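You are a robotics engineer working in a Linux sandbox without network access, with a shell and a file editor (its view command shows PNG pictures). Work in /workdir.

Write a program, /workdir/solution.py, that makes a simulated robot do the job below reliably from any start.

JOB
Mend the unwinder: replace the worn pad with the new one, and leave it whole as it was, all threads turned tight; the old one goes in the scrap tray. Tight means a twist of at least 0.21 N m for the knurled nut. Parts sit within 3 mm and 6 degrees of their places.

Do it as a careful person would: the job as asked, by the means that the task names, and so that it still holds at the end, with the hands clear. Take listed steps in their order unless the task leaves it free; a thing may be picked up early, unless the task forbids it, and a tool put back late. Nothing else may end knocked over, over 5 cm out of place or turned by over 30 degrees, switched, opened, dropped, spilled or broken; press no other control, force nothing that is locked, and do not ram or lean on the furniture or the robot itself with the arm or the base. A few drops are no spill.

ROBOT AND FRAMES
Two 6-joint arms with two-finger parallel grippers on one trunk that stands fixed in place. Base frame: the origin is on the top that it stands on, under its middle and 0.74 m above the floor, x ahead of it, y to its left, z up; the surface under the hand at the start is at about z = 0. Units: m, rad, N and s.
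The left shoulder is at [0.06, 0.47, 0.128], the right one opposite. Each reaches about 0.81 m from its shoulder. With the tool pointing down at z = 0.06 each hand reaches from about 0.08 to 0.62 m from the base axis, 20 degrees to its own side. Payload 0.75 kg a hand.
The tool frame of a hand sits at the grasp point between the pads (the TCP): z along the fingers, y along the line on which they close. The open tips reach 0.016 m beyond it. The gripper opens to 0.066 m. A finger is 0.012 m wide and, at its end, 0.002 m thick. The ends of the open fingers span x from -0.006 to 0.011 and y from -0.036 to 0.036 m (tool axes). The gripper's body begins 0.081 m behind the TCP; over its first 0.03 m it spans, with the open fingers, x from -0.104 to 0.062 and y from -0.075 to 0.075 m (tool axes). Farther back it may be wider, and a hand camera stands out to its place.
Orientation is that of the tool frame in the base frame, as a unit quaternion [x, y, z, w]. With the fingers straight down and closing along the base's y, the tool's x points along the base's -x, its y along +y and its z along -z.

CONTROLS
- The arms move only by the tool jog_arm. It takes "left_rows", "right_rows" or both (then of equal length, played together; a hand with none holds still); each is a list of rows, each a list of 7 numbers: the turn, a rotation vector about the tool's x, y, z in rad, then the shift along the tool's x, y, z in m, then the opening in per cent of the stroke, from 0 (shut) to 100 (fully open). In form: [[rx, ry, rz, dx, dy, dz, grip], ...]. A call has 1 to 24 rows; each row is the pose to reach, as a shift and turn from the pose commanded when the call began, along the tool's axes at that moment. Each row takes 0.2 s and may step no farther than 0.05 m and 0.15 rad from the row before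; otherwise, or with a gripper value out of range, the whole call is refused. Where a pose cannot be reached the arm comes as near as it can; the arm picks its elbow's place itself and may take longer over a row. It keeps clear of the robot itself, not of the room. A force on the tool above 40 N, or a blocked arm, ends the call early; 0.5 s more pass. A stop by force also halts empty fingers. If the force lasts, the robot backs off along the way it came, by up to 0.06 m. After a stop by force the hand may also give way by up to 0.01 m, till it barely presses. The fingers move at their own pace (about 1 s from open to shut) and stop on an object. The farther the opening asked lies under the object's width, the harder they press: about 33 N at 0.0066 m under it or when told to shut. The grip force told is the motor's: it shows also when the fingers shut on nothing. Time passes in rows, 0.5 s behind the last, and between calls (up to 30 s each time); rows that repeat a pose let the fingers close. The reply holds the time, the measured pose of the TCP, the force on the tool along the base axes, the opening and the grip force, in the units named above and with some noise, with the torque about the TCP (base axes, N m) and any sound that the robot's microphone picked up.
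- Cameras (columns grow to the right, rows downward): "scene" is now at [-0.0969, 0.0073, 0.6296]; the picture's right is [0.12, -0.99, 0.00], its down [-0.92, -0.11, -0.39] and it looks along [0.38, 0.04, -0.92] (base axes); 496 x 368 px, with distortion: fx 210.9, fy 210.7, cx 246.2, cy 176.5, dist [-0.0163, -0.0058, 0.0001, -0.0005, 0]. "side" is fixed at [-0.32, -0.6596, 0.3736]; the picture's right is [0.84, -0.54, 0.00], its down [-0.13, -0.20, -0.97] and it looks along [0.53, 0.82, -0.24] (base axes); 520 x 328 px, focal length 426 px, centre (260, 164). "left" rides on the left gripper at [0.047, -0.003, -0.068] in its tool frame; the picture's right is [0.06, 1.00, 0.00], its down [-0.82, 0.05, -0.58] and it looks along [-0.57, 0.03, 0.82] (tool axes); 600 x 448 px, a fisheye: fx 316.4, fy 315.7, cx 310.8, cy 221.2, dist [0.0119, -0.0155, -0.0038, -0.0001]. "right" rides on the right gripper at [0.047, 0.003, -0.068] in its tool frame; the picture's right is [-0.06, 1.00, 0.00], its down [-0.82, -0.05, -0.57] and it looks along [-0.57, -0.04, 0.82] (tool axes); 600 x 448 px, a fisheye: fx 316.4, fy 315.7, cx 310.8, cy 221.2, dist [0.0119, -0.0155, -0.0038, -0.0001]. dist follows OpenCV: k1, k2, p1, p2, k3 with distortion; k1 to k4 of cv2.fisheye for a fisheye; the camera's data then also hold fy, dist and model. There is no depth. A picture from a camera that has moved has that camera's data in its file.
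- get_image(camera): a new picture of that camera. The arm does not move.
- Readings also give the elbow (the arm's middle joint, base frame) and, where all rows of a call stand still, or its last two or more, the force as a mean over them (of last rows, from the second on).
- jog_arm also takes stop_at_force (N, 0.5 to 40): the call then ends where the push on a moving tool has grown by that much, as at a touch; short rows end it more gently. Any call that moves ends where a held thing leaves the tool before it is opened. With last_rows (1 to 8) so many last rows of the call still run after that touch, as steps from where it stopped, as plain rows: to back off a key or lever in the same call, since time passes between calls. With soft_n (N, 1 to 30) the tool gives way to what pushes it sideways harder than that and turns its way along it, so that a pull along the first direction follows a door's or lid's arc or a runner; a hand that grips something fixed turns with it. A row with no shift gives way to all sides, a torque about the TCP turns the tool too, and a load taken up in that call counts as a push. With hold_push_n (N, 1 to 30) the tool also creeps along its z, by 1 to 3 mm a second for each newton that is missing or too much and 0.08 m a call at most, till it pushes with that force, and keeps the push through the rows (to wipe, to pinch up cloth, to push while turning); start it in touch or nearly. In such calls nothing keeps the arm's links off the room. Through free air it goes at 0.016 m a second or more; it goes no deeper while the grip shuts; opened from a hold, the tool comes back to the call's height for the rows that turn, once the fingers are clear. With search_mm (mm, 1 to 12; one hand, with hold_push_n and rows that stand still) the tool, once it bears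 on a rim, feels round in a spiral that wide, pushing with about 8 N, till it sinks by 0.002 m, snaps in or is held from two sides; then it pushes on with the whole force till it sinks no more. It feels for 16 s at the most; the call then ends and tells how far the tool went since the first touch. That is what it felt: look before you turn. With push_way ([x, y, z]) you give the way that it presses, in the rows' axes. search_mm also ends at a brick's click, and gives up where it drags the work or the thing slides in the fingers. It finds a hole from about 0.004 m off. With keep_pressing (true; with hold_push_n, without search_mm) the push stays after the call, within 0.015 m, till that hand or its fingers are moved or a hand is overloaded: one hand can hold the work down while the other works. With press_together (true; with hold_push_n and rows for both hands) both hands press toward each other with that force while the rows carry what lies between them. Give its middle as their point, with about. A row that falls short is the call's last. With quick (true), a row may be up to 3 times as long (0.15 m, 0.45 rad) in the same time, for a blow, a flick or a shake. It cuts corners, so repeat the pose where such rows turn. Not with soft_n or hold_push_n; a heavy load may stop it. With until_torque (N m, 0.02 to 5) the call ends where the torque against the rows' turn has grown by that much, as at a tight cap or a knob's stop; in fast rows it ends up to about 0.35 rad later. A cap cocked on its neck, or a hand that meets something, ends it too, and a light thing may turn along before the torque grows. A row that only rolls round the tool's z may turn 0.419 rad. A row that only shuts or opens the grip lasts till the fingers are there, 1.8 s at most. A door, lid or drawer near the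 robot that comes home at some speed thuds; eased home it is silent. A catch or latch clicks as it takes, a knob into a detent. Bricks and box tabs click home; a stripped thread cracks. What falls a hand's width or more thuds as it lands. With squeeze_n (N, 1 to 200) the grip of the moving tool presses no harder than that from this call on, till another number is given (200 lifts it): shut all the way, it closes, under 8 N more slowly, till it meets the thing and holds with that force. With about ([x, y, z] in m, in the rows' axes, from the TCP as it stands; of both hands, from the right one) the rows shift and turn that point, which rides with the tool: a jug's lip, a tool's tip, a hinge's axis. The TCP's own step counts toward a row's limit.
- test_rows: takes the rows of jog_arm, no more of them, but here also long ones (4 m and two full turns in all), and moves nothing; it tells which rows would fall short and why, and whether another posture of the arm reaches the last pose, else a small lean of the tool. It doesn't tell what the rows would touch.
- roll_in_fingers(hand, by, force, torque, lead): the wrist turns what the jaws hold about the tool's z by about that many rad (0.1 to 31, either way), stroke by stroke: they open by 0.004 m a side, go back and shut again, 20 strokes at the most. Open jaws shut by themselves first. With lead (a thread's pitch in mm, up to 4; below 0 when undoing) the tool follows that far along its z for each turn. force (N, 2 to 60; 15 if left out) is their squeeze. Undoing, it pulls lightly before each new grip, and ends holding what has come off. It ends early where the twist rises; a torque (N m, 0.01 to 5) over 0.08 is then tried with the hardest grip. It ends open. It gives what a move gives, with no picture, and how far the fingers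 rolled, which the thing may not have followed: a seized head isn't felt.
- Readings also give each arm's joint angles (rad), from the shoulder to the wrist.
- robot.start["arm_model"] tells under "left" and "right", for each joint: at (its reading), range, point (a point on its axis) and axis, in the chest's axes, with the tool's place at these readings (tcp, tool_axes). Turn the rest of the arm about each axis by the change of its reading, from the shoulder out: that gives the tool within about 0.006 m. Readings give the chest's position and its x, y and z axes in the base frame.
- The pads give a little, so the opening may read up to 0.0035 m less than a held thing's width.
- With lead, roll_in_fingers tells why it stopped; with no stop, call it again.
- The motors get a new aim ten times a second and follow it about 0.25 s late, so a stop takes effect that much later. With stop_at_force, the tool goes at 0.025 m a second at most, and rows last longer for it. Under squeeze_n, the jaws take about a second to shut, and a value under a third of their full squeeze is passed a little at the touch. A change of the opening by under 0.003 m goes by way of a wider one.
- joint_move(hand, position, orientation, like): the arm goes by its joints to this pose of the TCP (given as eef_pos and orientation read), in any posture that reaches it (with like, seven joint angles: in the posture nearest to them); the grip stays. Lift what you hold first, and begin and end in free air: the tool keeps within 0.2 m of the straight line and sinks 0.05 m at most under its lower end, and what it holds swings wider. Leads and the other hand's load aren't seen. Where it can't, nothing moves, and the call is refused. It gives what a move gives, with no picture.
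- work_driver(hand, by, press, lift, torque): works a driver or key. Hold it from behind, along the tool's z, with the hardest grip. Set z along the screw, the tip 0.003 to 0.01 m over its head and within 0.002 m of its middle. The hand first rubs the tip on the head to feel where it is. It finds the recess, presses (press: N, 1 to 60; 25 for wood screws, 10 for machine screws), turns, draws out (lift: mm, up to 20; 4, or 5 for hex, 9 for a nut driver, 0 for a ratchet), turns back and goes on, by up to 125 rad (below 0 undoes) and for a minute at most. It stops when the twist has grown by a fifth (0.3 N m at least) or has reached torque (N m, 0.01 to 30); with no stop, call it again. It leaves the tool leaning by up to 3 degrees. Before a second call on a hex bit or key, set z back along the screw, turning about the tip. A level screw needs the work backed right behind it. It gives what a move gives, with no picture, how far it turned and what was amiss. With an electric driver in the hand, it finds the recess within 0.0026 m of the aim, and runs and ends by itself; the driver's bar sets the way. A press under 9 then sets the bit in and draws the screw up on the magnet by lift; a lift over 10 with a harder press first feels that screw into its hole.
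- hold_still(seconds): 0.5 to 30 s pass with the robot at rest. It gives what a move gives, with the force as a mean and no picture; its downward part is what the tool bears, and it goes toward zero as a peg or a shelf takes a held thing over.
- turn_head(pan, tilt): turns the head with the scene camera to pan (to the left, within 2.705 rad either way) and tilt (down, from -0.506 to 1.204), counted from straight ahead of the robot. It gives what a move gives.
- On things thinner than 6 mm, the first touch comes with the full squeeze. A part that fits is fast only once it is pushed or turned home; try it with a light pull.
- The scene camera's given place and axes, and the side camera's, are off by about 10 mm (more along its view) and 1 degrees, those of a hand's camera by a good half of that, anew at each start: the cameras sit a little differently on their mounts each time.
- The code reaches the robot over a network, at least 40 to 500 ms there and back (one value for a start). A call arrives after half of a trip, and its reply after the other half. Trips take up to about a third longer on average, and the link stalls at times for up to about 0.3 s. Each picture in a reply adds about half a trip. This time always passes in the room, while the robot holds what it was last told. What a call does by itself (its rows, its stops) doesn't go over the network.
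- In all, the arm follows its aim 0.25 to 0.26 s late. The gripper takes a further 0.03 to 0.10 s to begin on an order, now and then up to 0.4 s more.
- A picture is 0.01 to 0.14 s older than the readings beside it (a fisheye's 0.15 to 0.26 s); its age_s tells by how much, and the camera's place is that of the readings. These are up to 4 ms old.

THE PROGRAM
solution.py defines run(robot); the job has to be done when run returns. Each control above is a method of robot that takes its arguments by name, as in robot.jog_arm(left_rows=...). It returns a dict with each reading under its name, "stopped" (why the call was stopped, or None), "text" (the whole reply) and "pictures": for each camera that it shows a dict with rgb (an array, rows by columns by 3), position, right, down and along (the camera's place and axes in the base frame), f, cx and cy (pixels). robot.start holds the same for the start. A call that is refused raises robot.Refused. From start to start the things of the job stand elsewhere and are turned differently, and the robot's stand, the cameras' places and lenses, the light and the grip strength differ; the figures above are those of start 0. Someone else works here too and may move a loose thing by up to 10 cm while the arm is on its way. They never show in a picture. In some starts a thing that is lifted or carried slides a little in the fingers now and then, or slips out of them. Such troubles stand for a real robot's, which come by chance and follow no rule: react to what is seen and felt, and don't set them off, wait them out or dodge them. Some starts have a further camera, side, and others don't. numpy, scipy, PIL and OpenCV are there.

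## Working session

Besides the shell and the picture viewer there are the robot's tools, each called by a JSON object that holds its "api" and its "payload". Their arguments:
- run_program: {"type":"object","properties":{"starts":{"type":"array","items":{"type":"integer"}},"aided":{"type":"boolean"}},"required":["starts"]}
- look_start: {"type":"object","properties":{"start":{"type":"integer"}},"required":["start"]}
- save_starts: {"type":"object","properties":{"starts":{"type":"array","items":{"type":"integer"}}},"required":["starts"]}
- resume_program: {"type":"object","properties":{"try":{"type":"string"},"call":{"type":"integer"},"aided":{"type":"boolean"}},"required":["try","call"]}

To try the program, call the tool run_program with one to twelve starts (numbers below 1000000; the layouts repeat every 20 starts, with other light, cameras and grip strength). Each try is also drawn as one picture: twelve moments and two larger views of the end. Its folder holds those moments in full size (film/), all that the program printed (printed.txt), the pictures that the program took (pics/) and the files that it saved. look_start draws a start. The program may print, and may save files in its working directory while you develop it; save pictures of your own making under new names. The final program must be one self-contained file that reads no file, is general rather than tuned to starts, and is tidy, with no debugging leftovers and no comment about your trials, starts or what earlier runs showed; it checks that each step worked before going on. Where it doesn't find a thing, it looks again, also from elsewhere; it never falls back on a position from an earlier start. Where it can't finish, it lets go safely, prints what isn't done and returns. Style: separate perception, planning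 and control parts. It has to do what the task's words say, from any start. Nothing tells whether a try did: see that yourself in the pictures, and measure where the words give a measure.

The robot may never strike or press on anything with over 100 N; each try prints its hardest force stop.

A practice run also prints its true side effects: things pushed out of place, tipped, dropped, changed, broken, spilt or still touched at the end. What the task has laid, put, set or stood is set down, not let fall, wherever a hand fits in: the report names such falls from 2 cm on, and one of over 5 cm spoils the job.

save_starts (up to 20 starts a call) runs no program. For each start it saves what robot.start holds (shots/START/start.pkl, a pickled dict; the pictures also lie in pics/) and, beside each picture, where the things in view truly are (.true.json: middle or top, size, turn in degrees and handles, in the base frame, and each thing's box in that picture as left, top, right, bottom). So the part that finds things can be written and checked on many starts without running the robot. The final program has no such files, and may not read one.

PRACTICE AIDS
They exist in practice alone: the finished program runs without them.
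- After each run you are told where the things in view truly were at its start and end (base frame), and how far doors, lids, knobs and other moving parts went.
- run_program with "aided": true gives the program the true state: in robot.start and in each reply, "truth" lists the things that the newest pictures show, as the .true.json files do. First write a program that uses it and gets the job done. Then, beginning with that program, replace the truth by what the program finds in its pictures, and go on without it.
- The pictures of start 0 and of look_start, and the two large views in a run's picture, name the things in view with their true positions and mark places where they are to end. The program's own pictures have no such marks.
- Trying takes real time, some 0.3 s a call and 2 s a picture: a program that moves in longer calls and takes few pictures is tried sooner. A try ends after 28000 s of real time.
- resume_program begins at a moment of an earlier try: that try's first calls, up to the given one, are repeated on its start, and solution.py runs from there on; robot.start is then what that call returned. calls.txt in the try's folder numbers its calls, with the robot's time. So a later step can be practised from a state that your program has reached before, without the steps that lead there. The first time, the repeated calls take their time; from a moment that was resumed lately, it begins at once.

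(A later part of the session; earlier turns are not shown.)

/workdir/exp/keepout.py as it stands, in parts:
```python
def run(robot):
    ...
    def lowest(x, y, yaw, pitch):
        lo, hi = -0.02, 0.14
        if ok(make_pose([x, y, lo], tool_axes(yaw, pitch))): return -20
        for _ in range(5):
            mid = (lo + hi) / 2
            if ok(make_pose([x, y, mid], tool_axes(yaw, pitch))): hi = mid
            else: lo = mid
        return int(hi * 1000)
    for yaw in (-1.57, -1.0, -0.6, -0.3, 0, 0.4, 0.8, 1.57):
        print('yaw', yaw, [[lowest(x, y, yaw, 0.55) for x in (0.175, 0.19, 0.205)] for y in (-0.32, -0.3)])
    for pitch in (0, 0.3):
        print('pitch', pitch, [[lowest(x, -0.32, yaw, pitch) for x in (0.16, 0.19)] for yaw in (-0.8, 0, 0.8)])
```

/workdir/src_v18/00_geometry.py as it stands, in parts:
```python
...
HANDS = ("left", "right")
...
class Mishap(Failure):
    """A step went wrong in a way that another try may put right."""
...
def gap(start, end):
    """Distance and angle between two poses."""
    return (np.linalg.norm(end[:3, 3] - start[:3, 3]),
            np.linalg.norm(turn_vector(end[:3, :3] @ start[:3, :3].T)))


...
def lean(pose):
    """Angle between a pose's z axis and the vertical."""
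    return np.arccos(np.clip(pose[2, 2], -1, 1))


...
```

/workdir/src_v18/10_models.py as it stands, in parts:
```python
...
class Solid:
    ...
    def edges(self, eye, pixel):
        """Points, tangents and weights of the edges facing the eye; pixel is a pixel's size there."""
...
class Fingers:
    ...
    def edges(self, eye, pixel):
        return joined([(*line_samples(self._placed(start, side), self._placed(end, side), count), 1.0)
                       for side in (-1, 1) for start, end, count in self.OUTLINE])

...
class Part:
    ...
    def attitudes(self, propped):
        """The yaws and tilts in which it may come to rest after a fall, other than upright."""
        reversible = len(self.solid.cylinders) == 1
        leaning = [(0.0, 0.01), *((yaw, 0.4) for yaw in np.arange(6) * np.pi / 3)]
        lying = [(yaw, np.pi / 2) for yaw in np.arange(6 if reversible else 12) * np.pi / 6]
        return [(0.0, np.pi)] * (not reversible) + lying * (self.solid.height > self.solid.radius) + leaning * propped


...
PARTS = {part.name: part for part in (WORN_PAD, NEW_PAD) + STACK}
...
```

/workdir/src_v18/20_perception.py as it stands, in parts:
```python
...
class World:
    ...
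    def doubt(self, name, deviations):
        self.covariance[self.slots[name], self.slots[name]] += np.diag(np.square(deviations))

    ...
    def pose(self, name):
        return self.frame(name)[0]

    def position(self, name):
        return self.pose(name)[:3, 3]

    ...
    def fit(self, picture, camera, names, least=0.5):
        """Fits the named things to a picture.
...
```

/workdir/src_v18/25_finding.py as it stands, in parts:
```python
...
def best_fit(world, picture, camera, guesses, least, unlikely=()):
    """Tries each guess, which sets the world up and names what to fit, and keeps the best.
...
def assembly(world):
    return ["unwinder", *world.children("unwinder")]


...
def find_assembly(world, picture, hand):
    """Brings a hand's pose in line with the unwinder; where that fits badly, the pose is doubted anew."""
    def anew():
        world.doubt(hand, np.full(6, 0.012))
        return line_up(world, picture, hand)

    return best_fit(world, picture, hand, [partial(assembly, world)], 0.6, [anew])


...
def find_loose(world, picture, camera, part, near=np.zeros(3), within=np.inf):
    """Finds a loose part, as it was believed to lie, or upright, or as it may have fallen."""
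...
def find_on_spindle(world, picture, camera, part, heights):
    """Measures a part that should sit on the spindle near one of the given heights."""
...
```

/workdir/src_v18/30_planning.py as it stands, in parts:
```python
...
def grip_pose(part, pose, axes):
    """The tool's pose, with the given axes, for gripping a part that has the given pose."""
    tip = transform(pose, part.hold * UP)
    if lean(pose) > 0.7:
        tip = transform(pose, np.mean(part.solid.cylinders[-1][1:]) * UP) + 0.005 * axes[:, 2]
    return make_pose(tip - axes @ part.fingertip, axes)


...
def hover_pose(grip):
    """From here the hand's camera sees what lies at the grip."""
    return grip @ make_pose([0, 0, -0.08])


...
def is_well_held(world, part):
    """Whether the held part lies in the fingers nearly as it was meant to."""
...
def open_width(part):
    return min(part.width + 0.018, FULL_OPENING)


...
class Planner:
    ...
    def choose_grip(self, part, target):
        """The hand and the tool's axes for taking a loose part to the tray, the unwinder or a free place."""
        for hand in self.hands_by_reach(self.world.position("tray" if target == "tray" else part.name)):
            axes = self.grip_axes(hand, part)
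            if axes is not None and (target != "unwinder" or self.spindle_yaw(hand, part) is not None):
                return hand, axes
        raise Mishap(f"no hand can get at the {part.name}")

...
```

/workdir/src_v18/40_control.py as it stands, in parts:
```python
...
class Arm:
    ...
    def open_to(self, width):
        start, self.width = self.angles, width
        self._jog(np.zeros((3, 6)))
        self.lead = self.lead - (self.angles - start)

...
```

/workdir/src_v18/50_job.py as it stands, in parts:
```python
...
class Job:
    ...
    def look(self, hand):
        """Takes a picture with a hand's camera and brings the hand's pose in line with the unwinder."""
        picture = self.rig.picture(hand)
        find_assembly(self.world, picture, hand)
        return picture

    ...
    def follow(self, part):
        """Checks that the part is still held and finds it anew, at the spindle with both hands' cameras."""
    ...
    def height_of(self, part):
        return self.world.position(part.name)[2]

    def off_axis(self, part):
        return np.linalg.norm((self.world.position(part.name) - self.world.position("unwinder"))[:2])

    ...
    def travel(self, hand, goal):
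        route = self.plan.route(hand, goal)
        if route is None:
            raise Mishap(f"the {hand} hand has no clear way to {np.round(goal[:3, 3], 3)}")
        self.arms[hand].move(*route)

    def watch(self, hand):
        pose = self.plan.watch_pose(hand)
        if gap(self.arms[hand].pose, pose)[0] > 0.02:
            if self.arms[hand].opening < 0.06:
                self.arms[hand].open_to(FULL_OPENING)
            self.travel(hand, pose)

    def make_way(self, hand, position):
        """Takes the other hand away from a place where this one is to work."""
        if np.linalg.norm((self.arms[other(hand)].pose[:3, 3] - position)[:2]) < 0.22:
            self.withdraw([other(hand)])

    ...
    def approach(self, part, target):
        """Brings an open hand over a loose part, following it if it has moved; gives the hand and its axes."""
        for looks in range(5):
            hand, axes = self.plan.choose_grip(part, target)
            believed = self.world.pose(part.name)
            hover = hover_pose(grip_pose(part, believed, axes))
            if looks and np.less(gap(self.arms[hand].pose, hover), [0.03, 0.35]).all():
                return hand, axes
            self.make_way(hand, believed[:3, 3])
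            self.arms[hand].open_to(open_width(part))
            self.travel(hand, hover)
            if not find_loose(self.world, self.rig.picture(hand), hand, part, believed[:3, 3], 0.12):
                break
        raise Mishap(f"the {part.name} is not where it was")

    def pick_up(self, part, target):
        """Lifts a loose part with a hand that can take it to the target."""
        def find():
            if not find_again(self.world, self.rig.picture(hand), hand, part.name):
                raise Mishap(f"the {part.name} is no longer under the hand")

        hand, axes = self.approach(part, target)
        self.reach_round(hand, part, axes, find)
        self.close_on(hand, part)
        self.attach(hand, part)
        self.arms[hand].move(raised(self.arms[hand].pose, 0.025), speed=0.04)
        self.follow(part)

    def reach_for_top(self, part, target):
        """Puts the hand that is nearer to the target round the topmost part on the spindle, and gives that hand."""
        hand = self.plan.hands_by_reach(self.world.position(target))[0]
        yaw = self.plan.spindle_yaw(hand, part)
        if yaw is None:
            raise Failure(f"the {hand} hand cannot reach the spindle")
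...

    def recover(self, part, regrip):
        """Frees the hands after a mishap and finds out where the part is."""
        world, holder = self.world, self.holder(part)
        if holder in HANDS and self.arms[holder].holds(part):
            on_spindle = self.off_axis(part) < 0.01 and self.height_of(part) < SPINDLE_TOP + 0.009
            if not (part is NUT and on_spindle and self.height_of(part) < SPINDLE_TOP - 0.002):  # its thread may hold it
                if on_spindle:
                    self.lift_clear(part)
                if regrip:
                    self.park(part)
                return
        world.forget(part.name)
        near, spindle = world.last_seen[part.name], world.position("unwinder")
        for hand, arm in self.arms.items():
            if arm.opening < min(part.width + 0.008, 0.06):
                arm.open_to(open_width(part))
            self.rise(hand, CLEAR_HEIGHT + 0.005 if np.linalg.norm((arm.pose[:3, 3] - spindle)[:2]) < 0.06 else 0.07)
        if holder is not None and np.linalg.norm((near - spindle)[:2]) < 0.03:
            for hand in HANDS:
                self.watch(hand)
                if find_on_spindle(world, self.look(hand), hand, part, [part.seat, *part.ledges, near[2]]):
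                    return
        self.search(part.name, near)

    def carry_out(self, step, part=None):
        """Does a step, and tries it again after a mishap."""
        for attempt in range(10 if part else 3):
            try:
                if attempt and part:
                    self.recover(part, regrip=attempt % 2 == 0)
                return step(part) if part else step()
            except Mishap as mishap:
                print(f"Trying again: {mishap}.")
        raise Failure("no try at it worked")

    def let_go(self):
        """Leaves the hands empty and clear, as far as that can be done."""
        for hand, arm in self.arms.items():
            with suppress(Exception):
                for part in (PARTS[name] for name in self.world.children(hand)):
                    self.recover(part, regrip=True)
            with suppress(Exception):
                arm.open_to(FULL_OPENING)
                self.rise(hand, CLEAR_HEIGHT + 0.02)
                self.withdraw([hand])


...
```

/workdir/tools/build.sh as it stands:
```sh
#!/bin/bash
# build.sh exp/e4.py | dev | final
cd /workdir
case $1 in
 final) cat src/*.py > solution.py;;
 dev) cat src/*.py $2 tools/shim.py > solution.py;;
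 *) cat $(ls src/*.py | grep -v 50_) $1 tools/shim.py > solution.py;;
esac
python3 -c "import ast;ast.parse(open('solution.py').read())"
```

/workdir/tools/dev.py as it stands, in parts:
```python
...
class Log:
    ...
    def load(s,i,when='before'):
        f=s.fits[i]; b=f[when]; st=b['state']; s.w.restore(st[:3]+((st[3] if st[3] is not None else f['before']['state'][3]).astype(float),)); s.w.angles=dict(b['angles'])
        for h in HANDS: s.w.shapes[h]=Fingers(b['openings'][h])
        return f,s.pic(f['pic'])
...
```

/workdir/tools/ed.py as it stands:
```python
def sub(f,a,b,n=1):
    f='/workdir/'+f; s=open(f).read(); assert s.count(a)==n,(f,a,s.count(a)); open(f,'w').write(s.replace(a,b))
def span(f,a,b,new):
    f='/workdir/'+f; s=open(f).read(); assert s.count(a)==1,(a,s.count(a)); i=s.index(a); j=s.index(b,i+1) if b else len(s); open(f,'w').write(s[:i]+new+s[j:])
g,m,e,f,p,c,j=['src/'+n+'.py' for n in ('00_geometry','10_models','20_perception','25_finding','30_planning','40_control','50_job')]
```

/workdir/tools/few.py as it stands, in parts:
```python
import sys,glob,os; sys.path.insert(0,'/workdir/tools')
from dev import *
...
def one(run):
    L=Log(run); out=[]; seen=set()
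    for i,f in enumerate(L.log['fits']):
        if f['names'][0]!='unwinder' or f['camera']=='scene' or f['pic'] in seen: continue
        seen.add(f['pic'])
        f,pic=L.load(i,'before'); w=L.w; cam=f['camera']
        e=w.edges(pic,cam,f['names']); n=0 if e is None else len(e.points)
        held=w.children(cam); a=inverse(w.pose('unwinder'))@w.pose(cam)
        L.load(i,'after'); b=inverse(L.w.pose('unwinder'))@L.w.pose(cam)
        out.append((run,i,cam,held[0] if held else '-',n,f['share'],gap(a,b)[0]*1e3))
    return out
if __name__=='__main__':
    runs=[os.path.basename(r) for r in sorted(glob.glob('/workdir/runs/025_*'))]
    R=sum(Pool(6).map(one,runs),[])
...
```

```bash
cd /workdir && sed -i "s/L.log\['fits'\]/L.fits/; s/Pool(6)/Pool(2)/" tools/few.py && OMP_NUM_THREADS=1 timeout 550 python3 tools/few.py
```

```text
- 100 150 12 share [0.61 0.75] moved [0.1 2.2 3.6]
- 150 9999 921 share [0.73 0.86] moved [ 0.1  1.9 15.6]
flange 0 1 47 share [0. 0.] moved [0. 0. 0.]
flange 1 30 11 share [0.   0.86] moved [0.9 1.1 1.3]
flange 30 50 2 share [0.63 0.77] moved [2.  2.3 2.3]
flange 50 70 8 share [0.78 0.83] moved [0.8 1.5 1.9]
flange 70 100 7 share [0.78 0.86] moved [0.7 1.2 1.5]
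flange 100 150 1 share [0.92 0.92] moved [0.3 0.3 0.3]
new pad 70 100 1 share [0.84 0.84] moved [1.6 1.6 1.6]
new pad 100 150 21 share [0.87 0.91] moved [0.9 2.  3.1]
new pad 150 9999 53 share [0.73 0.84] moved [0.7 1.3 3.5]
nut 150 9999 61 share [0.77 0.82] moved [0.8 1.4 1.9]
platter 0 1 38 share [0. 0.] moved [0. 0. 0.]
platter 1 30 23 share [0.34 0.71] moved [0.3 3.4 5.7]
platter 30 50 8 share [0.36 0.89] moved [0.5 1.4 2.1]
platter 50 70 1 share [0.81 0.81] moved [0.3 0.3 0.3]
platter 70 100 8 share [0.58 0.87] moved [0.5 0.9 1. ]
platter 100 150 8 share [0.66 0.82] moved [1.  1.2 1.2]
platter 150 9999 4 share [0.77 0.79] moved [0.6 0.7 0.7]
roll 70 100 6 share [0.93 0.95] moved [1.5 2.8 2.9]
roll 100 150 21 share [0.88 0.95] moved [1.1 2.8 3.1]
roll 150 9999 28 share [0.85 0.94] moved [0.8 1.1 1.9]
sleeve 150 9999 58 share [0.74 0.83] moved [0.7 1.4 3.6]
worn pad 70 100 2 share [0.8 0.8] moved [1.4 1.5 1.5]
worn pad 100 150 9 share [0.67 0.77] moved [1.1 2.6 4.1]
```

```bash
cd /workdir && cat > tools/aside.py <<'E'
import sys,glob,os; sys.path.insert(0,'/workdir/tools')
from dev import *
from multiprocessing import Pool
def one(run):
    L=Log(run); out=[]
    for i,f in enumerate(L.fits):
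        n=f['names'][0]; par=f['before']['state'][2].get(n)
        if n not in PARTS or par not in HANDS or par==f['camera'] or f['camera']=='scene': continue
        f,pic=L.load(i,'before'); w=L.w; cam=f['camera']; p0=w.position(n)-w.position('unwinder')
        e=w.edges(pic,cam,[n]); k=0 if e is None else len(e.points)
        s1=w.fit(pic,cam,[n],0.01); p1=w.position(n)-w.position('unwinder')
        L.load(i,'before'); w.doubt(par,np.full(6,0.012)); s2=w.fit(pic,cam,[n],0.01); p2=w.position(n)-w.position('unwinder')
        out.append((run,i,n,k,s1,s2,np.linalg.norm(p1-p0)*1e3,np.linalg.norm(p2-p1)*1e3))
    return out
if __name__=='__main__':
    runs=[os.path.basename(r) for r in sorted(glob.glob('/workdir/runs/025_*')+glob.glob('/workdir/runs/024_*'))]
    R=sum(Pool(2).map(one,runs),[])
    for h in sorted({r[2] for r in R}):
        s=[r for r in R if r[2]==h]; A=np.array([r[3:] for r in s])
        print(h,len(s),'edges',np.percentile(A[:,0],[5,50]),'share',np.round(np.percentile(A[:,1],[5,20,50]),2),'fail',(A[:,1]<.5).sum(),'moved',np.round(np.percentile(A[:,3],[50,90,100]),1),'anew better',(A[:,2]-.1>np.maximum(A[:,1],.5)).sum())
        for r in s:
            if r[5]-.1>max(r[4],.5): print('    ',r[0],r[1],r[3],np.round(r[4:],2))
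E
OMP_NUM_THREADS=1 timeout 570 python3 tools/aside.py
```

```text
flange 76 edges [124.75 153.  ] share [0.87 0.89 0.91] fail 0 moved [0.6 1.7 4.3] anew better 0
new pad 75 edges [53. 73.] share [0.54 0.63 0.82] fail 3 moved [0.1 0.3 0.4] anew better 2
     025_start215 229 76 [0.6  0.71 0.27 0.71]
     025_start217 200 76 [0.76 0.9  0.26 1.36]
nut 61 edges [32. 59.] share [0.6  0.74 0.81] fail 1 moved [0.4 0.8 1. ] anew better 15
     025_start211 48 64 [0.73 0.86 0.98 1.21]
     025_start213 38 53 [0.65 0.8  0.81 0.99]
     025_start213 559 54 [0.73 0.92 0.88 1.06]
     025_start214 538 66 [0.76 0.89 0.73 1.33]
     025_start214 552 62 [0.69 0.86 0.52 1.12]
     025_start215 651 45 [0.47 0.84 0.68 2.62]
     025_start215 665 43 [0.53 0.9  0.46 0.95]
     025_start215 679 43 [0.64 0.8  0.31 0.78]
     025_start215 695 43 [0.6  0.83 0.25 0.42]
     025_start215 711 31 [0.76 0.88 0.21 1.18]
     025_start216 787 46 [0.64 0.95 0.81 1.6 ]
     025_start216 843 32 [0.75 0.95 0.37 1.63]
     025_start218 50 56 [0.6  0.9  1.05 1.39]
     025_start219 542 64 [0.8  0.95 0.96 0.51]
     025_start219 570 62 [0.78 0.9  0.32 0.28]
platter 90 edges [124. 152.] share [0.43 0.53 0.7 ] fail 14 moved [ 0.8  3.2 10.7] anew better 2
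     025_start215 344 127 [0.53 0.75 0.26 2.33]
     025_start216 537 129 [0.51 0.67 0.52 3.74]
roll 55 edges [ 76. 103.] share [0.65 0.77 0.86] fail 0 moved [0.2 0.5 1.9] anew better 1
     025_start217 342 115 [0.65 0.86 0.39 1.27]
sleeve 58 edges [23.85 40.  ] share [0.27 0.45 0.68] fail 17 moved [0.2 0.5 0.7] anew better 10
     025_start212 504 41 [0.69 0.79 0.63 0.59]
     025_start215 68 31 [0.41 0.76 0.45 1.12]
     025_start215 596 27 [0.27 0.8  0.2  1.89]
     025_start215 610 26 [0.24 0.8  0.12 1.76]
     025_start215 614 23 [0.72 1.   0.28 0.97]
     025_start216 55 27 [0.44 0.72 0.39 1.55]
     025_start216 745 26 [0.34 0.67 0.22 2.13]
     025_start217 438 45 [0.64 0.83 0.66 1.29]
     025_start217 446 45 [0.59 0.81 0.56 1.  ]
     025_start219 511 35 [0.77 0.89 0.29 0.61]
worn pad 11 edges [75.5 81. ] share [0.65 0.72 0.76] fail 0 moved [0.7 1.1 1.2] anew better 1
     025_start220 176 86 [0.6  0.72 0.27 2.08]
```

```bash
cd /workdir && cat > /tmp/e.py <<'E'
import sys; sys.path.insert(0,'tools')
from ed import *
sub(m,'''        reversible = len(self.solid.cylinders) == 1
        leaning = [(0.0, 0.01), *((yaw, 0.4) for yaw in np.arange(6) * np.pi / 3)]
        lying = [(yaw, np.pi / 2) for yaw in np.arange(6 if reversible else 12) * np.pi / 6]
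        return [(0.0, np.pi)] * (not reversible) + lying * (self.solid.height > self.solid.radius) + leaning * propped
''','''        reversible, tall = len(self.solid.cylinders) == 1, self.solid.height > self.solid.radius
        leaning = [(0.0, 0.01), *((yaw, 0.4) for yaw in np.arange(6) * np.pi / 3)]
        lying = [(yaw, np.pi / 2) for yaw in np.arange(6 if reversible else 12) * np.pi / 6]
        return ([(0.0, np.pi)] * (not reversible) + lying) * tall + leaning * propped
''')
sub(f,'''    return best_fit(world, picture, hand, [partial(assembly, world)], 0.6, [anew])
''','''    edges = world.edges(picture, hand, assembly(world))
    if edges is not None and len(edges.points) > 60:  # the slivers that a held disc leaves in view would mislead
        best_fit(world, picture, hand, [partial(assembly, world)], 0.6, [anew])
''')
span(j,'''        for looks in range(5):
''','''        raise Mishap(f"the {part.name} is not where it was")

    def pick_up''','''        for _ in range(5):
            hand, axes = self.plan.choose_grip(part, target)
            believed = self.world.pose(part.name)
            self.make_way(hand, believed[:3, 3])
            self.arms[hand].open_to(open_width(part))
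            self.travel(hand, hover_pose(grip_pose(part, believed, axes)))
            if not find_loose(self.world, self.rig.picture(hand), hand, part, believed[:3, 3], 0.12):
                break
            seen = self.world.pose(part.name)
            if gap(believed, seen)[0] < 0.005 and believed[:3, 2] @ seen[:3, 2] > 0.99:
                return hand, axes
''')
sub(j,'''            self.follow(part)
            return self.height_of(part) < ledge - 0.0022 and self.off_axis(part) < 0.003
''','''            self.follow(part)
            if self.height_of(part) < ledge - 0.0022 and self.off_axis(part) < 0.003:
                return True
            if not is_well_held(self.world, part):
                raise Mishap(f"the {part.name} has swung in the fingers")
            return False
''')
sub(j,'''    def recover(self, part, regrip):
        """Frees the hands after a mishap and finds out where the part is."""
''','''    def recover(self, part, afresh):
        """Frees the hands after a mishap and finds out where the part is.

        To begin afresh, a held part is set down, and empty hands take their bearings on the unwinder.
        """
''')
sub(j,'''                if regrip:
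''','''                if afresh:
''')
sub(j,'''        if holder is not None and np.linalg.norm((near - spindle)[:2]) < 0.03:
            for hand in HANDS:
                self.watch(hand)
                if find_on_spindle(world, self.look(hand), hand, part, [part.seat, *part.ledges, near[2]]):
                    return
''','''        at_spindle = holder is not None and np.linalg.norm((near - spindle)[:2]) < 0.03
        for hand in HANDS if at_spindle or afresh else ():
            self.watch(hand)
            picture = self.look(hand)
            if at_spindle and find_on_spindle(world, picture, hand, part, [part.seat, *part.ledges, near[2]]):
                return
''')
sub(j,'self.recover(part, regrip=attempt % 2 == 0)','self.recover(part, afresh=attempt % 2 == 0)')
sub(j,'self.recover(part, regrip=True)','self.recover(part, afresh=True)')
E
python3 /tmp/e.py && grep -n regrip src/*.py tools/*.py exp/*.py; cat runs/025_start211/printed.txt; for r in runs/025_*; do echo $r; grep -c Trying $r/printed.txt; done | paste - - ; cat runs/025_*/printed.txt | grep Trying | sort | uniq -c | sort -rn
```

```text
Trying again: the flange does not stand upright on the table.
Trying again: no hand can get at the flange.
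Trying again: no hand can get at the flange.
Trying again: no hand can get at the flange.
Trying again: no hand can get at the flange.
Trying again: no hand can get at the flange.
Trying again: no hand can get at the flange.
Trying again: no hand can get at the flange.
Trying again: no hand can get at the flange.
Trying again: no hand can get at the flange.
Traceback (most recent call last):
  File "solution.py", line 1913, in run
    job.carry_out(*steps[0][1:])
    ~~~~~~~~~~~~~^^^^^^^^^^^^^^^
  File "solution.py", line 1890, in carry_out
    raise Failure("no try at it worked")
<run_path>.Failure: no try at it worked

Stopped: no try at it worked. Not done: take off the flange; take off the roll; take off the platter; put the worn pad in the scrap tray; put on the new pad; put on the platter; put on the roll; put on the flange; put on the sleeve; put on the nut; check the scrap tray and take the hands away.
runs/025_start107	0
runs/025_start211	10
runs/025_start212	2
runs/025_start213	0
runs/025_start214	0
runs/025_start215	2
runs/025_start216	3
runs/025_start217	0
runs/025_start218	0
runs/025_start219	1
runs/025_start220	0
runs/025_start221	0
      9 Trying again: no hand can get at the flange.
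      2 Trying again: the roll is no longer under the hand.
      2 Trying again: the new pad is not where it was.
      1 Trying again: the sleeve is no longer under the hand.
      1 Trying again: the platter lay askew in the fingers.
      1 Trying again: the platter is not seen in the fingers.
      1 Trying again: the left hand was stopped (stopped in row 21 (left hand): the held thing left the tool; the commanded pose is now the measured one).
      1 Trying again: the flange does not stand upright on the table.
```

```bash
cd /workdir && cat > tools/margin.py <<'E'
import sys,glob,os,pickle; sys.path.insert(0,'/workdir/tools')
from dev import *
from collections import defaultdict
rows=[]
for r in sorted(glob.glob('/workdir/runs/02[1345]_*')+sum([glob.glob('/workdir/runs/'+a+'_*') for a in sys.argv[1:]],[])):
    if not os.path.exists(r+'/log.pkl'): continue
    L=pickle.load(open(r+'/log.pkl','rb')); G=defaultdict(list)
    for i,f in enumerate(L['fits']):
        n=f['names'][0]; st=f['before']['state']
        if n in PARTS and st[2].get(n,0) is None: G[f['pic'],n].append((i,lean(st[1][n]),f['share']))
    for (p,n),v in G.items():
        up=[x for x in v if x[1]<0.005 ]; fa=[x for x in v if x[1]>=0.12]
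        if up and fa:
            u=max(up,key=lambda x:x[2]); a=max(fa,key=lambda x:x[2])
            rows.append((a[2]-max(u[2],.5),os.path.basename(r),n,L['pics'][p]['camera'],u[0],round(u[2],2),a[0],round(a[2],2),round(a[1],2)))
rows.sort(reverse=True); print(len(rows))
for r in rows[:25]: print(round(r[0],2),*r[1:])
E
timeout 500 python3 tools/margin.py
```

```text
64
0.45 025_start211 flange left 143 0.23 144 0.95 3.14
0.45 025_start211 flange left 139 0.22 140 0.95 3.14
0.45 025_start211 flange left 129 0.39 130 0.95 3.14
0.45 025_start211 flange left 137 0.23 138 0.95 3.14
0.45 025_start211 flange left 133 0.23 134 0.95 3.14
0.45 025_start211 flange left 141 0.35 142 0.95 3.14
0.45 025_start211 flange left 135 0.23 136 0.95 3.14
0.44 025_start211 flange left 131 0.23 132 0.94 3.14
0.43 021_start12 nut left 42 0.37 46 0.93 1.57
0.39 021_start12 nut left 48 0.3 47 0.89 1.57
0.35 021_start9 platter left 273 0.33 280 0.85 0.4
0.2 021_start9 nut left 50 0.72 64 0.92 3.14
0.19 021_start12 worn pad right 270 0.2 269 0.69 0.43
0.18 025_start211 flange left 127 0.76 128 0.95 3.14
0.18 021_start9 nut left 66 0.72 80 0.9 3.14
0.17 021_start9 nut left 45 0.78 46 0.95 3.14
0.14 021_start12 platter right 375 0.74 376 0.88 3.14
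0.14 021_start9 nut left 47 0.77 48 0.92 3.14
0.13 021_start12 worn pad right 253 0.51 261 0.64 0.4
0.12 021_start6 sleeve left 106 0.35 123 0.62 1.57
0.11 025_start211 flange left 124 0.79 126 0.9 3.14
0.1 021_start6 sleeve left 151 0.3 180 0.6 0.4
0.09 021_start12 flange left 117 0.62 118 0.71 3.14
0.09 021_start6 sleeve left 222 0.31 239 0.59 1.57
0.08 021_start9 roll left 199 0.17 232 0.58 0.4
```

```bash
cd /workdir && rm -rf src_v19 && cp -r src src_v19 && tools/build.sh dev && OMP_NUM_THREADS=1 timeout 400 python3 tools/fake.py 4 3 2>&1 | tail -8
```

```text
4 l[20 11] l[38 20] l[28 20] l[44 26] l[13 20] T[0.0, 0.0]0/5.5/80.5 r[ 40 -22] l-17 l0 l0 l0 l0 l0 * 2.6
3 r[ 25 -22] r[ 12 -23] r[ 36 -31] r[  5 -17] r[ 34 -45] T[8.0, -8.0]-34/0.6/7.1 r[ 22 -34] l-11 r0 r0 r0 r0 r0 1.6
```

{"api": "run_program", "payload": {"starts": [211,216,212,222,223,224,225,226,227,228,229,230], "aided": true}}

```text
start 211: the program ran to its end; ended at 946 s after 500 calls; force stops 0; side effects: none; picture: runs/026_start211/film.png
truly, at the start (base frame, m): new pad middle [0.095, 0.258, 0.005], turned 84.0 degrees; spool platter middle [0.14, 0.05, 0.055], turned -90.0 degrees; sticker roll middle [0.14, 0.05, 0.06], turned -90.0 degrees; top flange middle [0.14, 0.05, 0.089], turned -90.0 degrees; spacer sleeve middle [0.14, 0.05, 0.108], turned -90.0 degrees; knurled nut middle [0.14, 0.05, 0.125], turned -90.0 degrees; pad tray top [0.19, -0.22, 0.004], turned -90.0 degrees; unwinder leaflet middle [0.442, 0.175, 0.133], turned -96.0 degrees; scrap tray middle [0.19, -0.22, 0.013], turned -90.0 degrees
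truly, at the end (base frame, m): new pad middle [0.141, 0.05, 0.031], turned 155.0 degrees; spool platter middle [0.14, 0.05, 0.055], turned -88.0 degrees; sticker roll middle [0.139, 0.05, 0.06], turned -89.0 degrees; top flange middle [0.14, 0.05, 0.089], turned -88.0 degrees; spacer sleeve middle [0.14, 0.05, 0.108], turned -89.0 degrees; knurled nut middle [0.14, 0.05, 0.125], turned 19.0 degrees; worn pad middle [0.189, -0.22, 0.009], turned 175.0 degrees; pad tray top [0.19, -0.22, 0.004], turned -90.0 degrees; scrap tray middle [0.19, -0.22, 0.013], turned -90.0 degrees; unwinder leaflet middle [0.442, 0.175, 0.133], turned -96.0 degrees
The nut is tight, at about 0.43 N m.
The unwinder is mended, and the worn pad is in the scrap tray.

start 216: the program ran to its end; ended at 947 s after 518 calls; force stops 0; side effects: none; picture: runs/026_start216/film.png
truly, at the start (base frame, m): new pad middle [0.175, 0.139, 0.005], turned -52.0 degrees; spool platter middle [0.34, 0.05, 0.055], turned -90.0 degrees; sticker roll middle [0.34, 0.05, 0.06], turned -90.0 degrees; top flange middle [0.34, 0.05, 0.089], turned -90.0 degrees; spacer sleeve middle [0.34, 0.05, 0.108], turned -90.0 degrees; knurled nut middle [0.34, 0.05, 0.125], turned -90.0 degrees; pad tray top [0.39, -0.22, 0.004], turned -90.0 degrees; unwinder leaflet middle [0.516, 0.122, 0.133], turned -94.0 degrees; scrap tray middle [0.39, -0.22, 0.013], turned -90.0 degrees
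truly, at the end (base frame, m): new pad middle [0.34, 0.049, 0.031], turned -72.0 degrees; spool platter middle [0.34, 0.05, 0.055], turned -92.0 degrees; sticker roll middle [0.34, 0.049, 0.06], turned -92.0 degrees; top flange middle [0.34, 0.05, 0.089], turned -92.0 degrees; spacer sleeve middle [0.34, 0.051, 0.108], turned -90.0 degrees; knurled nut middle [0.34, 0.05, 0.125], turned 14.0 degrees; worn pad middle [0.39, -0.219, 0.009], turned -152.0 degrees; pad tray top [0.39, -0.221, 0.004], turned -90.0 degrees; scrap tray middle [0.39, -0.221, 0.013], turned -90.0 degrees
The nut is tight, at about 0.36 N m.
The unwinder is mended, and the worn pad is in the scrap tray.

start 212: the program ran to its end; ended at 1050 s after 553 calls; force stops 0; side effects: none; picture: runs/026_start212/film.png
truly, at the start (base frame, m): new pad middle [0.189, 0.238, 0.005], turned -89.0 degrees; spool platter middle [0.19, 0.0, 0.055], turned -90.0 degrees; sticker roll middle [0.19, 0.0, 0.06], turned -90.0 degrees; top flange middle [0.19, 0.0, 0.089], turned -90.0 degrees; spacer sleeve middle [0.19, 0.0, 0.108], turned -90.0 degrees; knurled nut middle [0.19, 0.0, 0.125], turned -90.0 degrees; pad tray top [0.24, -0.27, 0.004], turned -90.0 degrees; unwinder leaflet middle [0.481, 0.059, 0.133], turned -86.0 degrees; scrap tray middle [0.24, -0.27, 0.013], turned -90.0 degrees
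truly, at the end (base frame, m): new pad middle [0.19, -0.001, 0.031], turned -59.0 degrees; spool platter middle [0.19, 0.0, 0.055], turned -93.0 degrees; sticker roll middle [0.19, -0.001, 0.06], turned -89.0 degrees; top flange middle [0.19, -0.001, 0.089], turned -87.0 degrees; spacer sleeve middle [0.19, 0.0, 0.108], turned -90.0 degrees; knurled nut middle [0.19, 0.0, 0.125], turned 29.0 degrees; worn pad middle [0.239, -0.27, 0.009], turned -165.0 degrees; pad tray top [0.24, -0.27, 0.004], turned -90.0 degrees; scrap tray middle [0.24, -0.27, 0.013], turned -90.0 degrees
Trying again: the left hand was stopped (stopped in row 13 (left hand): the held thing left the tool; the commanded pose is now the measured one).
Trying again: the nut is no longer under the hand.
The nut is tight, at about 0.39 N m.
The unwinder is mended, and the worn pad is in the scrap tray.

start 222: the program ran to its end; ended at 1064 s after 526 calls; force stops 0; side effects: none; picture: runs/026_start222/film.png
truly, at the start (base frame, m): new pad middle [0.202, 0.152, 0.005], turned -43.0 degrees; spool platter middle [0.24, 0.05, 0.055], turned -90.0 degrees; sticker roll middle [0.24, 0.05, 0.06], turned -90.0 degrees; top flange middle [0.24, 0.05, 0.089], turned -90.0 degrees; spacer sleeve middle [0.24, 0.05, 0.108], turned -90.0 degrees; knurled nut middle [0.24, 0.05, 0.125], turned -90.0 degrees; pad tray top [0.29, -0.22, 0.004], turned -90.0 degrees; scrap tray middle [0.29, -0.22, 0.013], turned -90.0 degrees; unwinder leaflet middle [0.54, 0.121, 0.133], turned -96.0 degrees
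truly, at the end (base frame, m): new pad middle [0.24, 0.05, 0.031], turned -31.0 degrees; spool platter middle [0.24, 0.049, 0.055], turned -101.0 degrees; sticker roll middle [0.241, 0.049, 0.06], turned -90.0 degrees; top flange middle [0.24, 0.049, 0.089], turned -91.0 degrees; spacer sleeve middle [0.241, 0.05, 0.108], turned -91.0 degrees; knurled nut middle [0.24, 0.05, 0.125], turned 95.0 degrees; worn pad middle [0.29, -0.218, 0.009], turned -163.0 degrees; pad tray top [0.29, -0.22, 0.004], turned -90.0 degrees; scrap tray middle [0.29, -0.22, 0.013], turned -90.0 degrees
Trying again: the left hand was stopped (stopped in row 22 (left hand): the held thing left the tool; the commanded pose is now the measured one).
The nut is tight, at about 0.37 N m.
The unwinder is mended, and the worn pad is in the scrap tray.

start 223: the program ran to its end; ended at 904 s after 486 calls; force stops 0; side effects: none; picture: runs/026_start223/film.png
truly, at the start (base frame, m): new pad middle [0.069, 0.153, 0.005], turned -99.0 degrees; spool platter middle [0.14, -0.05, 0.055], turned -90.0 degrees; sticker roll middle [0.14, -0.05, 0.06], turned -90.0 degrees; top flange middle [0.14, -0.05, 0.089], turned -90.0 degrees; spacer sleeve middle [0.14, -0.05, 0.108], turned -90.0 degrees; knurled nut middle [0.14, -0.05, 0.125], turned -90.0 degrees; pad tray top [0.19, -0.32, 0.004], turned -90.0 degrees; scrap tray middle [0.19, -0.32, 0.013], turned -90.0 degrees
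truly, at the end (base frame, m): new pad middle [0.14, -0.05, 0.031], turned -80.0 degrees; spool platter middle [0.14, -0.049, 0.055], turned -90.0 degrees; sticker roll middle [0.14, -0.048, 0.06], turned -88.0 degrees; top flange middle [0.14, -0.05, 0.089], turned -91.0 degrees; spacer sleeve middle [0.14, -0.049, 0.108], turned -90.0 degrees; knurled nut middle [0.14, -0.05, 0.125], turned 86.0 degrees; worn pad middle [0.203, -0.327, 0.009], turned 157.0 degrees; pad tray top [0.191, -0.32, 0.004], turned -90.0 degrees; scrap tray middle [0.191, -0.32, 0.013], turned -90.0 degrees
The nut is tight, at about 0.38 N m.
The unwinder is mended, and the worn pad is in the scrap tray.

start 224: the program ran to its end; ended at 1003 s after 528 calls; force stops 0; side effects: none; picture: runs/026_start224/film.png
truly, at the start (base frame, m): new pad middle [0.464, 0.012, 0.005], turned -64.0 degrees; spool platter middle [0.34, 0.05, 0.055], turned -90.0 degrees; sticker roll middle [0.34, 0.05, 0.06], turned -90.0 degrees; top flange middle [0.34, 0.05, 0.089], turned -90.0 degrees; spacer sleeve middle [0.34, 0.05, 0.108], turned -90.0 degrees; knurled nut middle [0.34, 0.05, 0.125], turned -90.0 degrees; pad tray top [0.39, -0.22, 0.004], turned -90.0 degrees; scrap tray middle [0.39, -0.22, 0.013], turned -90.0 degrees; unwinder leaflet middle [0.636, 0.125, 0.133], turned -94.0 degrees
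truly, at the end (base frame, m): new pad middle [0.341, 0.05, 0.031], turned -54.0 degrees; spool platter middle [0.34, 0.05, 0.055], turned -91.0 degrees; sticker roll middle [0.34, 0.051, 0.06], turned -90.0 degrees; top flange middle [0.34, 0.051, 0.089], turned -91.0 degrees; spacer sleeve middle [0.34, 0.05, 0.108], turned -91.0 degrees; knurled nut middle [0.34, 0.05, 0.125], turned 18.0 degrees; worn pad middle [0.394, -0.22, 0.009], turned -168.0 degrees; pad tray top [0.39, -0.22, 0.004], turned -90.0 degrees; scrap tray middle [0.39, -0.22, 0.013], turned -90.0 degrees
The nut is tight, at about 0.39 N m.
The unwinder is mended, and the worn pad is in the scrap tray.

start 225: the program ran to its end; ended at 861 s after 505 calls; force stops 0; side effects: none; picture: runs/026_start225/film.png
truly, at the start (base frame, m): new pad middle [0.13, 0.196, 0.005], turned -162.0 degrees; spool platter middle [0.24, 0.05, 0.055], turned -90.0 degrees; sticker roll middle [0.24, 0.05, 0.06], turned -90.0 degrees; top flange middle [0.24, 0.05, 0.089], turned -90.0 degrees; spacer sleeve middle [0.24, 0.05, 0.108], turned -90.0 degrees; knurled nut middle [0.24, 0.05, 0.125], turned -90.0 degrees; pad tray top [0.29, -0.22, 0.004], turned -90.0 degrees; unwinder leaflet middle [0.469, 0.193, 0.133], turned -72.0 degrees; scrap tray middle [0.29, -0.22, 0.013], turned -90.0 degrees
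truly, at the end (base frame, m): new pad middle [0.24, 0.049, 0.031], turned -141.0 degrees; spool platter middle [0.24, 0.05, 0.055], turned -91.0 degrees; sticker roll middle [0.24, 0.05, 0.06], turned -89.0 degrees; top flange middle [0.24, 0.05, 0.089], turned -100.0 degrees; spacer sleeve middle [0.24, 0.05, 0.108], turned -91.0 degrees; knurled nut middle [0.24, 0.05, 0.125], turned 29.0 degrees; worn pad middle [0.293, -0.218, 0.009], turned -162.0 degrees; pad tray top [0.29, -0.22, 0.004], turned -90.0 degrees; scrap tray middle [0.29, -0.22, 0.013], turned -90.0 degrees; unwinder leaflet middle [0.469, 0.193, 0.133], turned -72.0 degrees
Trying again: the flange is no longer under the hand.
The nut is tight, at about 0.37 N m.
The unwinder is mended, and the worn pad is in the scrap tray.

start 226: the program ran to its end; ended at 947 s after 543 calls; force stops 0; side effects: none; picture: runs/026_start226/film.png
truly, at the start (base frame, m): new pad middle [0.142, 0.178, 0.005], turned -79.0 degrees; spool platter middle [0.34, 0.05, 0.055], turned -90.0 degrees; sticker roll middle [0.34, 0.05, 0.06], turned -90.0 degrees; top flange middle [0.34, 0.05, 0.089], turned -90.0 degrees; spacer sleeve middle [0.34, 0.05, 0.108], turned -90.0 degrees; knurled nut middle [0.34, 0.05, 0.125], turned -90.0 degrees; pad tray top [0.39, -0.22, 0.004], turned -90.0 degrees; scrap tray middle [0.39, -0.22, 0.013], turned -90.0 degrees; unwinder leaflet middle [0.619, 0.112, 0.133], turned -94.0 degrees
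truly, at the end (base frame, m): new pad middle [0.34, 0.05, 0.031], turned -49.0 degrees; spool platter middle [0.34, 0.05, 0.055], turned -91.0 degrees; sticker roll middle [0.34, 0.049, 0.06], turned -90.0 degrees; top flange middle [0.34, 0.05, 0.089], turned -91.0 degrees; spacer sleeve middle [0.34, 0.05, 0.108], turned -90.0 degrees; knurled nut middle [0.34, 0.05, 0.125], turned 14.0 degrees; worn pad middle [0.395, -0.216, 0.009], turned -153.0 degrees; pad tray top [0.392, -0.219, 0.004], turned -90.0 degrees; scrap tray middle [0.392, -0.219, 0.013], turned -90.0 degrees
Trying again: the platter sticks on the spindle.
The nut is tight, at about 0.40 N m.
The unwinder is mended, and the worn pad is in the scrap tray.

start 227: the program ran to its end; ended at 934 s after 517 calls; force stops 0; side effects: none; picture: runs/026_start227/film.png
truly, at the start (base frame, m): new pad middle [0.133, 0.128, 0.005], turned -119.0 degrees; spool platter middle [0.14, 0.0, 0.055], turned -90.0 degrees; sticker roll middle [0.14, 0.0, 0.06], turned -90.0 degrees; top flange middle [0.14, 0.0, 0.089], turned -90.0 degrees; spacer sleeve middle [0.14, 0.0, 0.108], turned -90.0 degrees; knurled nut middle [0.14, 0.0, 0.125], turned -90.0 degrees; pad tray top [0.19, -0.27, 0.004], turned -90.0 degrees; unwinder leaflet middle [0.397, 0.17, 0.133], turned -105.0 degrees; scrap tray middle [0.19, -0.27, 0.013], turned -90.0 degrees
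truly, at the end (base frame, m): new pad middle [0.141, 0.0, 0.031], turned -120.0 degrees; spool platter middle [0.14, 0.0, 0.055], turned -89.0 degrees; sticker roll middle [0.14, -0.001, 0.06], turned -94.0 degrees; top flange middle [0.14, 0.0, 0.089], turned -84.0 degrees; spacer sleeve middle [0.14, 0.0, 0.108], turned -89.0 degrees; knurled nut middle [0.14, 0.0, 0.125], turned 20.0 degrees; worn pad middle [0.191, -0.268, 0.009], turned -168.0 degrees; pad tray top [0.19, -0.27, 0.004], turned -90.0 degrees; scrap tray middle [0.19, -0.27, 0.013], turned -90.0 degrees; unwinder leaflet middle [0.397, 0.17, 0.133], turned -105.0 degrees
Trying again: the new pad is no longer under the hand.
Trying again: the sleeve is not seen in the fingers.
The nut is tight, at about 0.36 N m.
The unwinder is mended, and the worn pad is in the scrap tray.

start 228: the program ran to its end; ended at 1023 s after 491 calls; force stops 0; side effects: none; picture: runs/026_start228/film.png
truly, at the start (base frame, m): new pad middle [0.081, 0.166, 0.005], turned -27.0 degrees; spool platter middle [0.14, -0.05, 0.055], turned -90.0 degrees; sticker roll middle [0.14, -0.05, 0.06], turned -90.0 degrees; top flange middle [0.14, -0.05, 0.089], turned -90.0 degrees; spacer sleeve middle [0.14, -0.05, 0.108], turned -90.0 degrees; knurled nut middle [0.14, -0.05, 0.125], turned -90.0 degrees; pad tray top [0.19, -0.32, 0.004], turned -90.0 degrees; scrap tray middle [0.19, -0.32, 0.013], turned -90.0 degrees; unwinder leaflet middle [0.361, -0.005, 0.133], turned -86.0 degrees
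truly, at the end (base frame, m): new pad middle [0.14, -0.05, 0.031], turned -24.0 degrees; spool platter middle [0.14, -0.049, 0.055], turned -92.0 degrees; sticker roll middle [0.141, -0.049, 0.06], turned -90.0 degrees; top flange middle [0.141, -0.05, 0.089], turned -92.0 degrees; spacer sleeve middle [0.14, -0.05, 0.108], turned -91.0 degrees; knurled nut middle [0.14, -0.05, 0.125], turned 86.0 degrees; worn pad middle [0.205, -0.325, 0.009], turned 160.0 degrees; pad tray top [0.191, -0.32, 0.004], turned -90.0 degrees; scrap tray middle [0.191, -0.32, 0.013], turned -90.0 degrees
The nut is tight, at about 0.38 N m.
The unwinder is mended, and the worn pad is in the scrap tray.

start 229: the program ran to its end; ended at 946 s after 530 calls; force stops 0; side effects: none; picture: runs/026_start229/film.png
truly, at the start (base frame, m): new pad middle [0.14, 0.209, 0.005], turned 131.0 degrees; spool platter middle [0.24, 0.05, 0.055], turned -90.0 degrees; sticker roll middle [0.24, 0.05, 0.06], turned -90.0 degrees; top flange middle [0.24, 0.05, 0.089], turned -90.0 degrees; spacer sleeve middle [0.24, 0.05, 0.108], turned -90.0 degrees; knurled nut middle [0.24, 0.05, 0.125], turned -90.0 degrees; pad tray top [0.29, -0.22, 0.004], turned -90.0 degrees; unwinder leaflet middle [0.5, 0.05, 0.133], turned -83.0 degrees; scrap tray middle [0.29, -0.22, 0.013], turned -90.0 degrees
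truly, at the end (base frame, m): new pad middle [0.24, 0.05, 0.031], turned 153.0 degrees; spool platter middle [0.24, 0.05, 0.055], turned -91.0 degrees; sticker roll middle [0.24, 0.049, 0.06], turned -83.0 degrees; top flange middle [0.24, 0.05, 0.089], turned -91.0 degrees; spacer sleeve middle [0.24, 0.05, 0.108], turned -90.0 degrees; knurled nut middle [0.24, 0.05, 0.125], turned 33.0 degrees; worn pad middle [0.289, -0.218, 0.009], turned -161.0 degrees; pad tray top [0.29, -0.22, 0.004], turned -90.0 degrees; scrap tray middle [0.29, -0.22, 0.013], turned -90.0 degrees
Trying again: the left hand was stopped (stopped in row 9 (left hand): the held thing left the tool; the commanded pose is now the measured one).
The nut is tight, at about 0.38 N m.
The unwinder is mended, and the worn pad is in the scrap tray.

start 230: the program ran to its end; ended at 1072 s after 512 calls; force stops 0; side effects: none; picture: runs/026_start230/film.png
truly, at the start (base frame, m): new pad middle [0.128, 0.22, 0.005], turned 93.0 degrees; spool platter middle [0.24, 0.05, 0.055], turned -90.0 degrees; sticker roll middle [0.24, 0.05, 0.06], turned -90.0 degrees; top flange middle [0.24, 0.05, 0.089], turned -90.0 degrees; spacer sleeve middle [0.24, 0.05, 0.108], turned -90.0 degrees; knurled nut middle [0.24, 0.05, 0.125], turned -90.0 degrees; pad tray top [0.29, -0.22, 0.004], turned -90.0 degrees; unwinder leaflet middle [0.495, 0.187, 0.133], turned -81.0 degrees; scrap tray middle [0.29, -0.22, 0.013], turned -90.0 degrees
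truly, at the end (base frame, m): new pad middle [0.24, 0.05, 0.031], turned 142.0 degrees; spool platter middle [0.24, 0.05, 0.055], turned -173.0 degrees; sticker roll middle [0.241, 0.049, 0.06], turned -88.0 degrees; top flange middle [0.24, 0.05, 0.089], turned -91.0 degrees; spacer sleeve middle [0.24, 0.05, 0.108], turned -91.0 degrees; knurled nut middle [0.24, 0.05, 0.125], turned 35.0 degrees; worn pad middle [0.291, -0.221, 0.009], turned -162.0 degrees; pad tray top [0.29, -0.22, 0.004], turned -90.0 degrees; scrap tray middle [0.29, -0.22, 0.013], turned -90.0 degrees
The nut is tight, at about 0.39 N m.
The unwinder is mended, and the worn pad is in the scrap tray.
```

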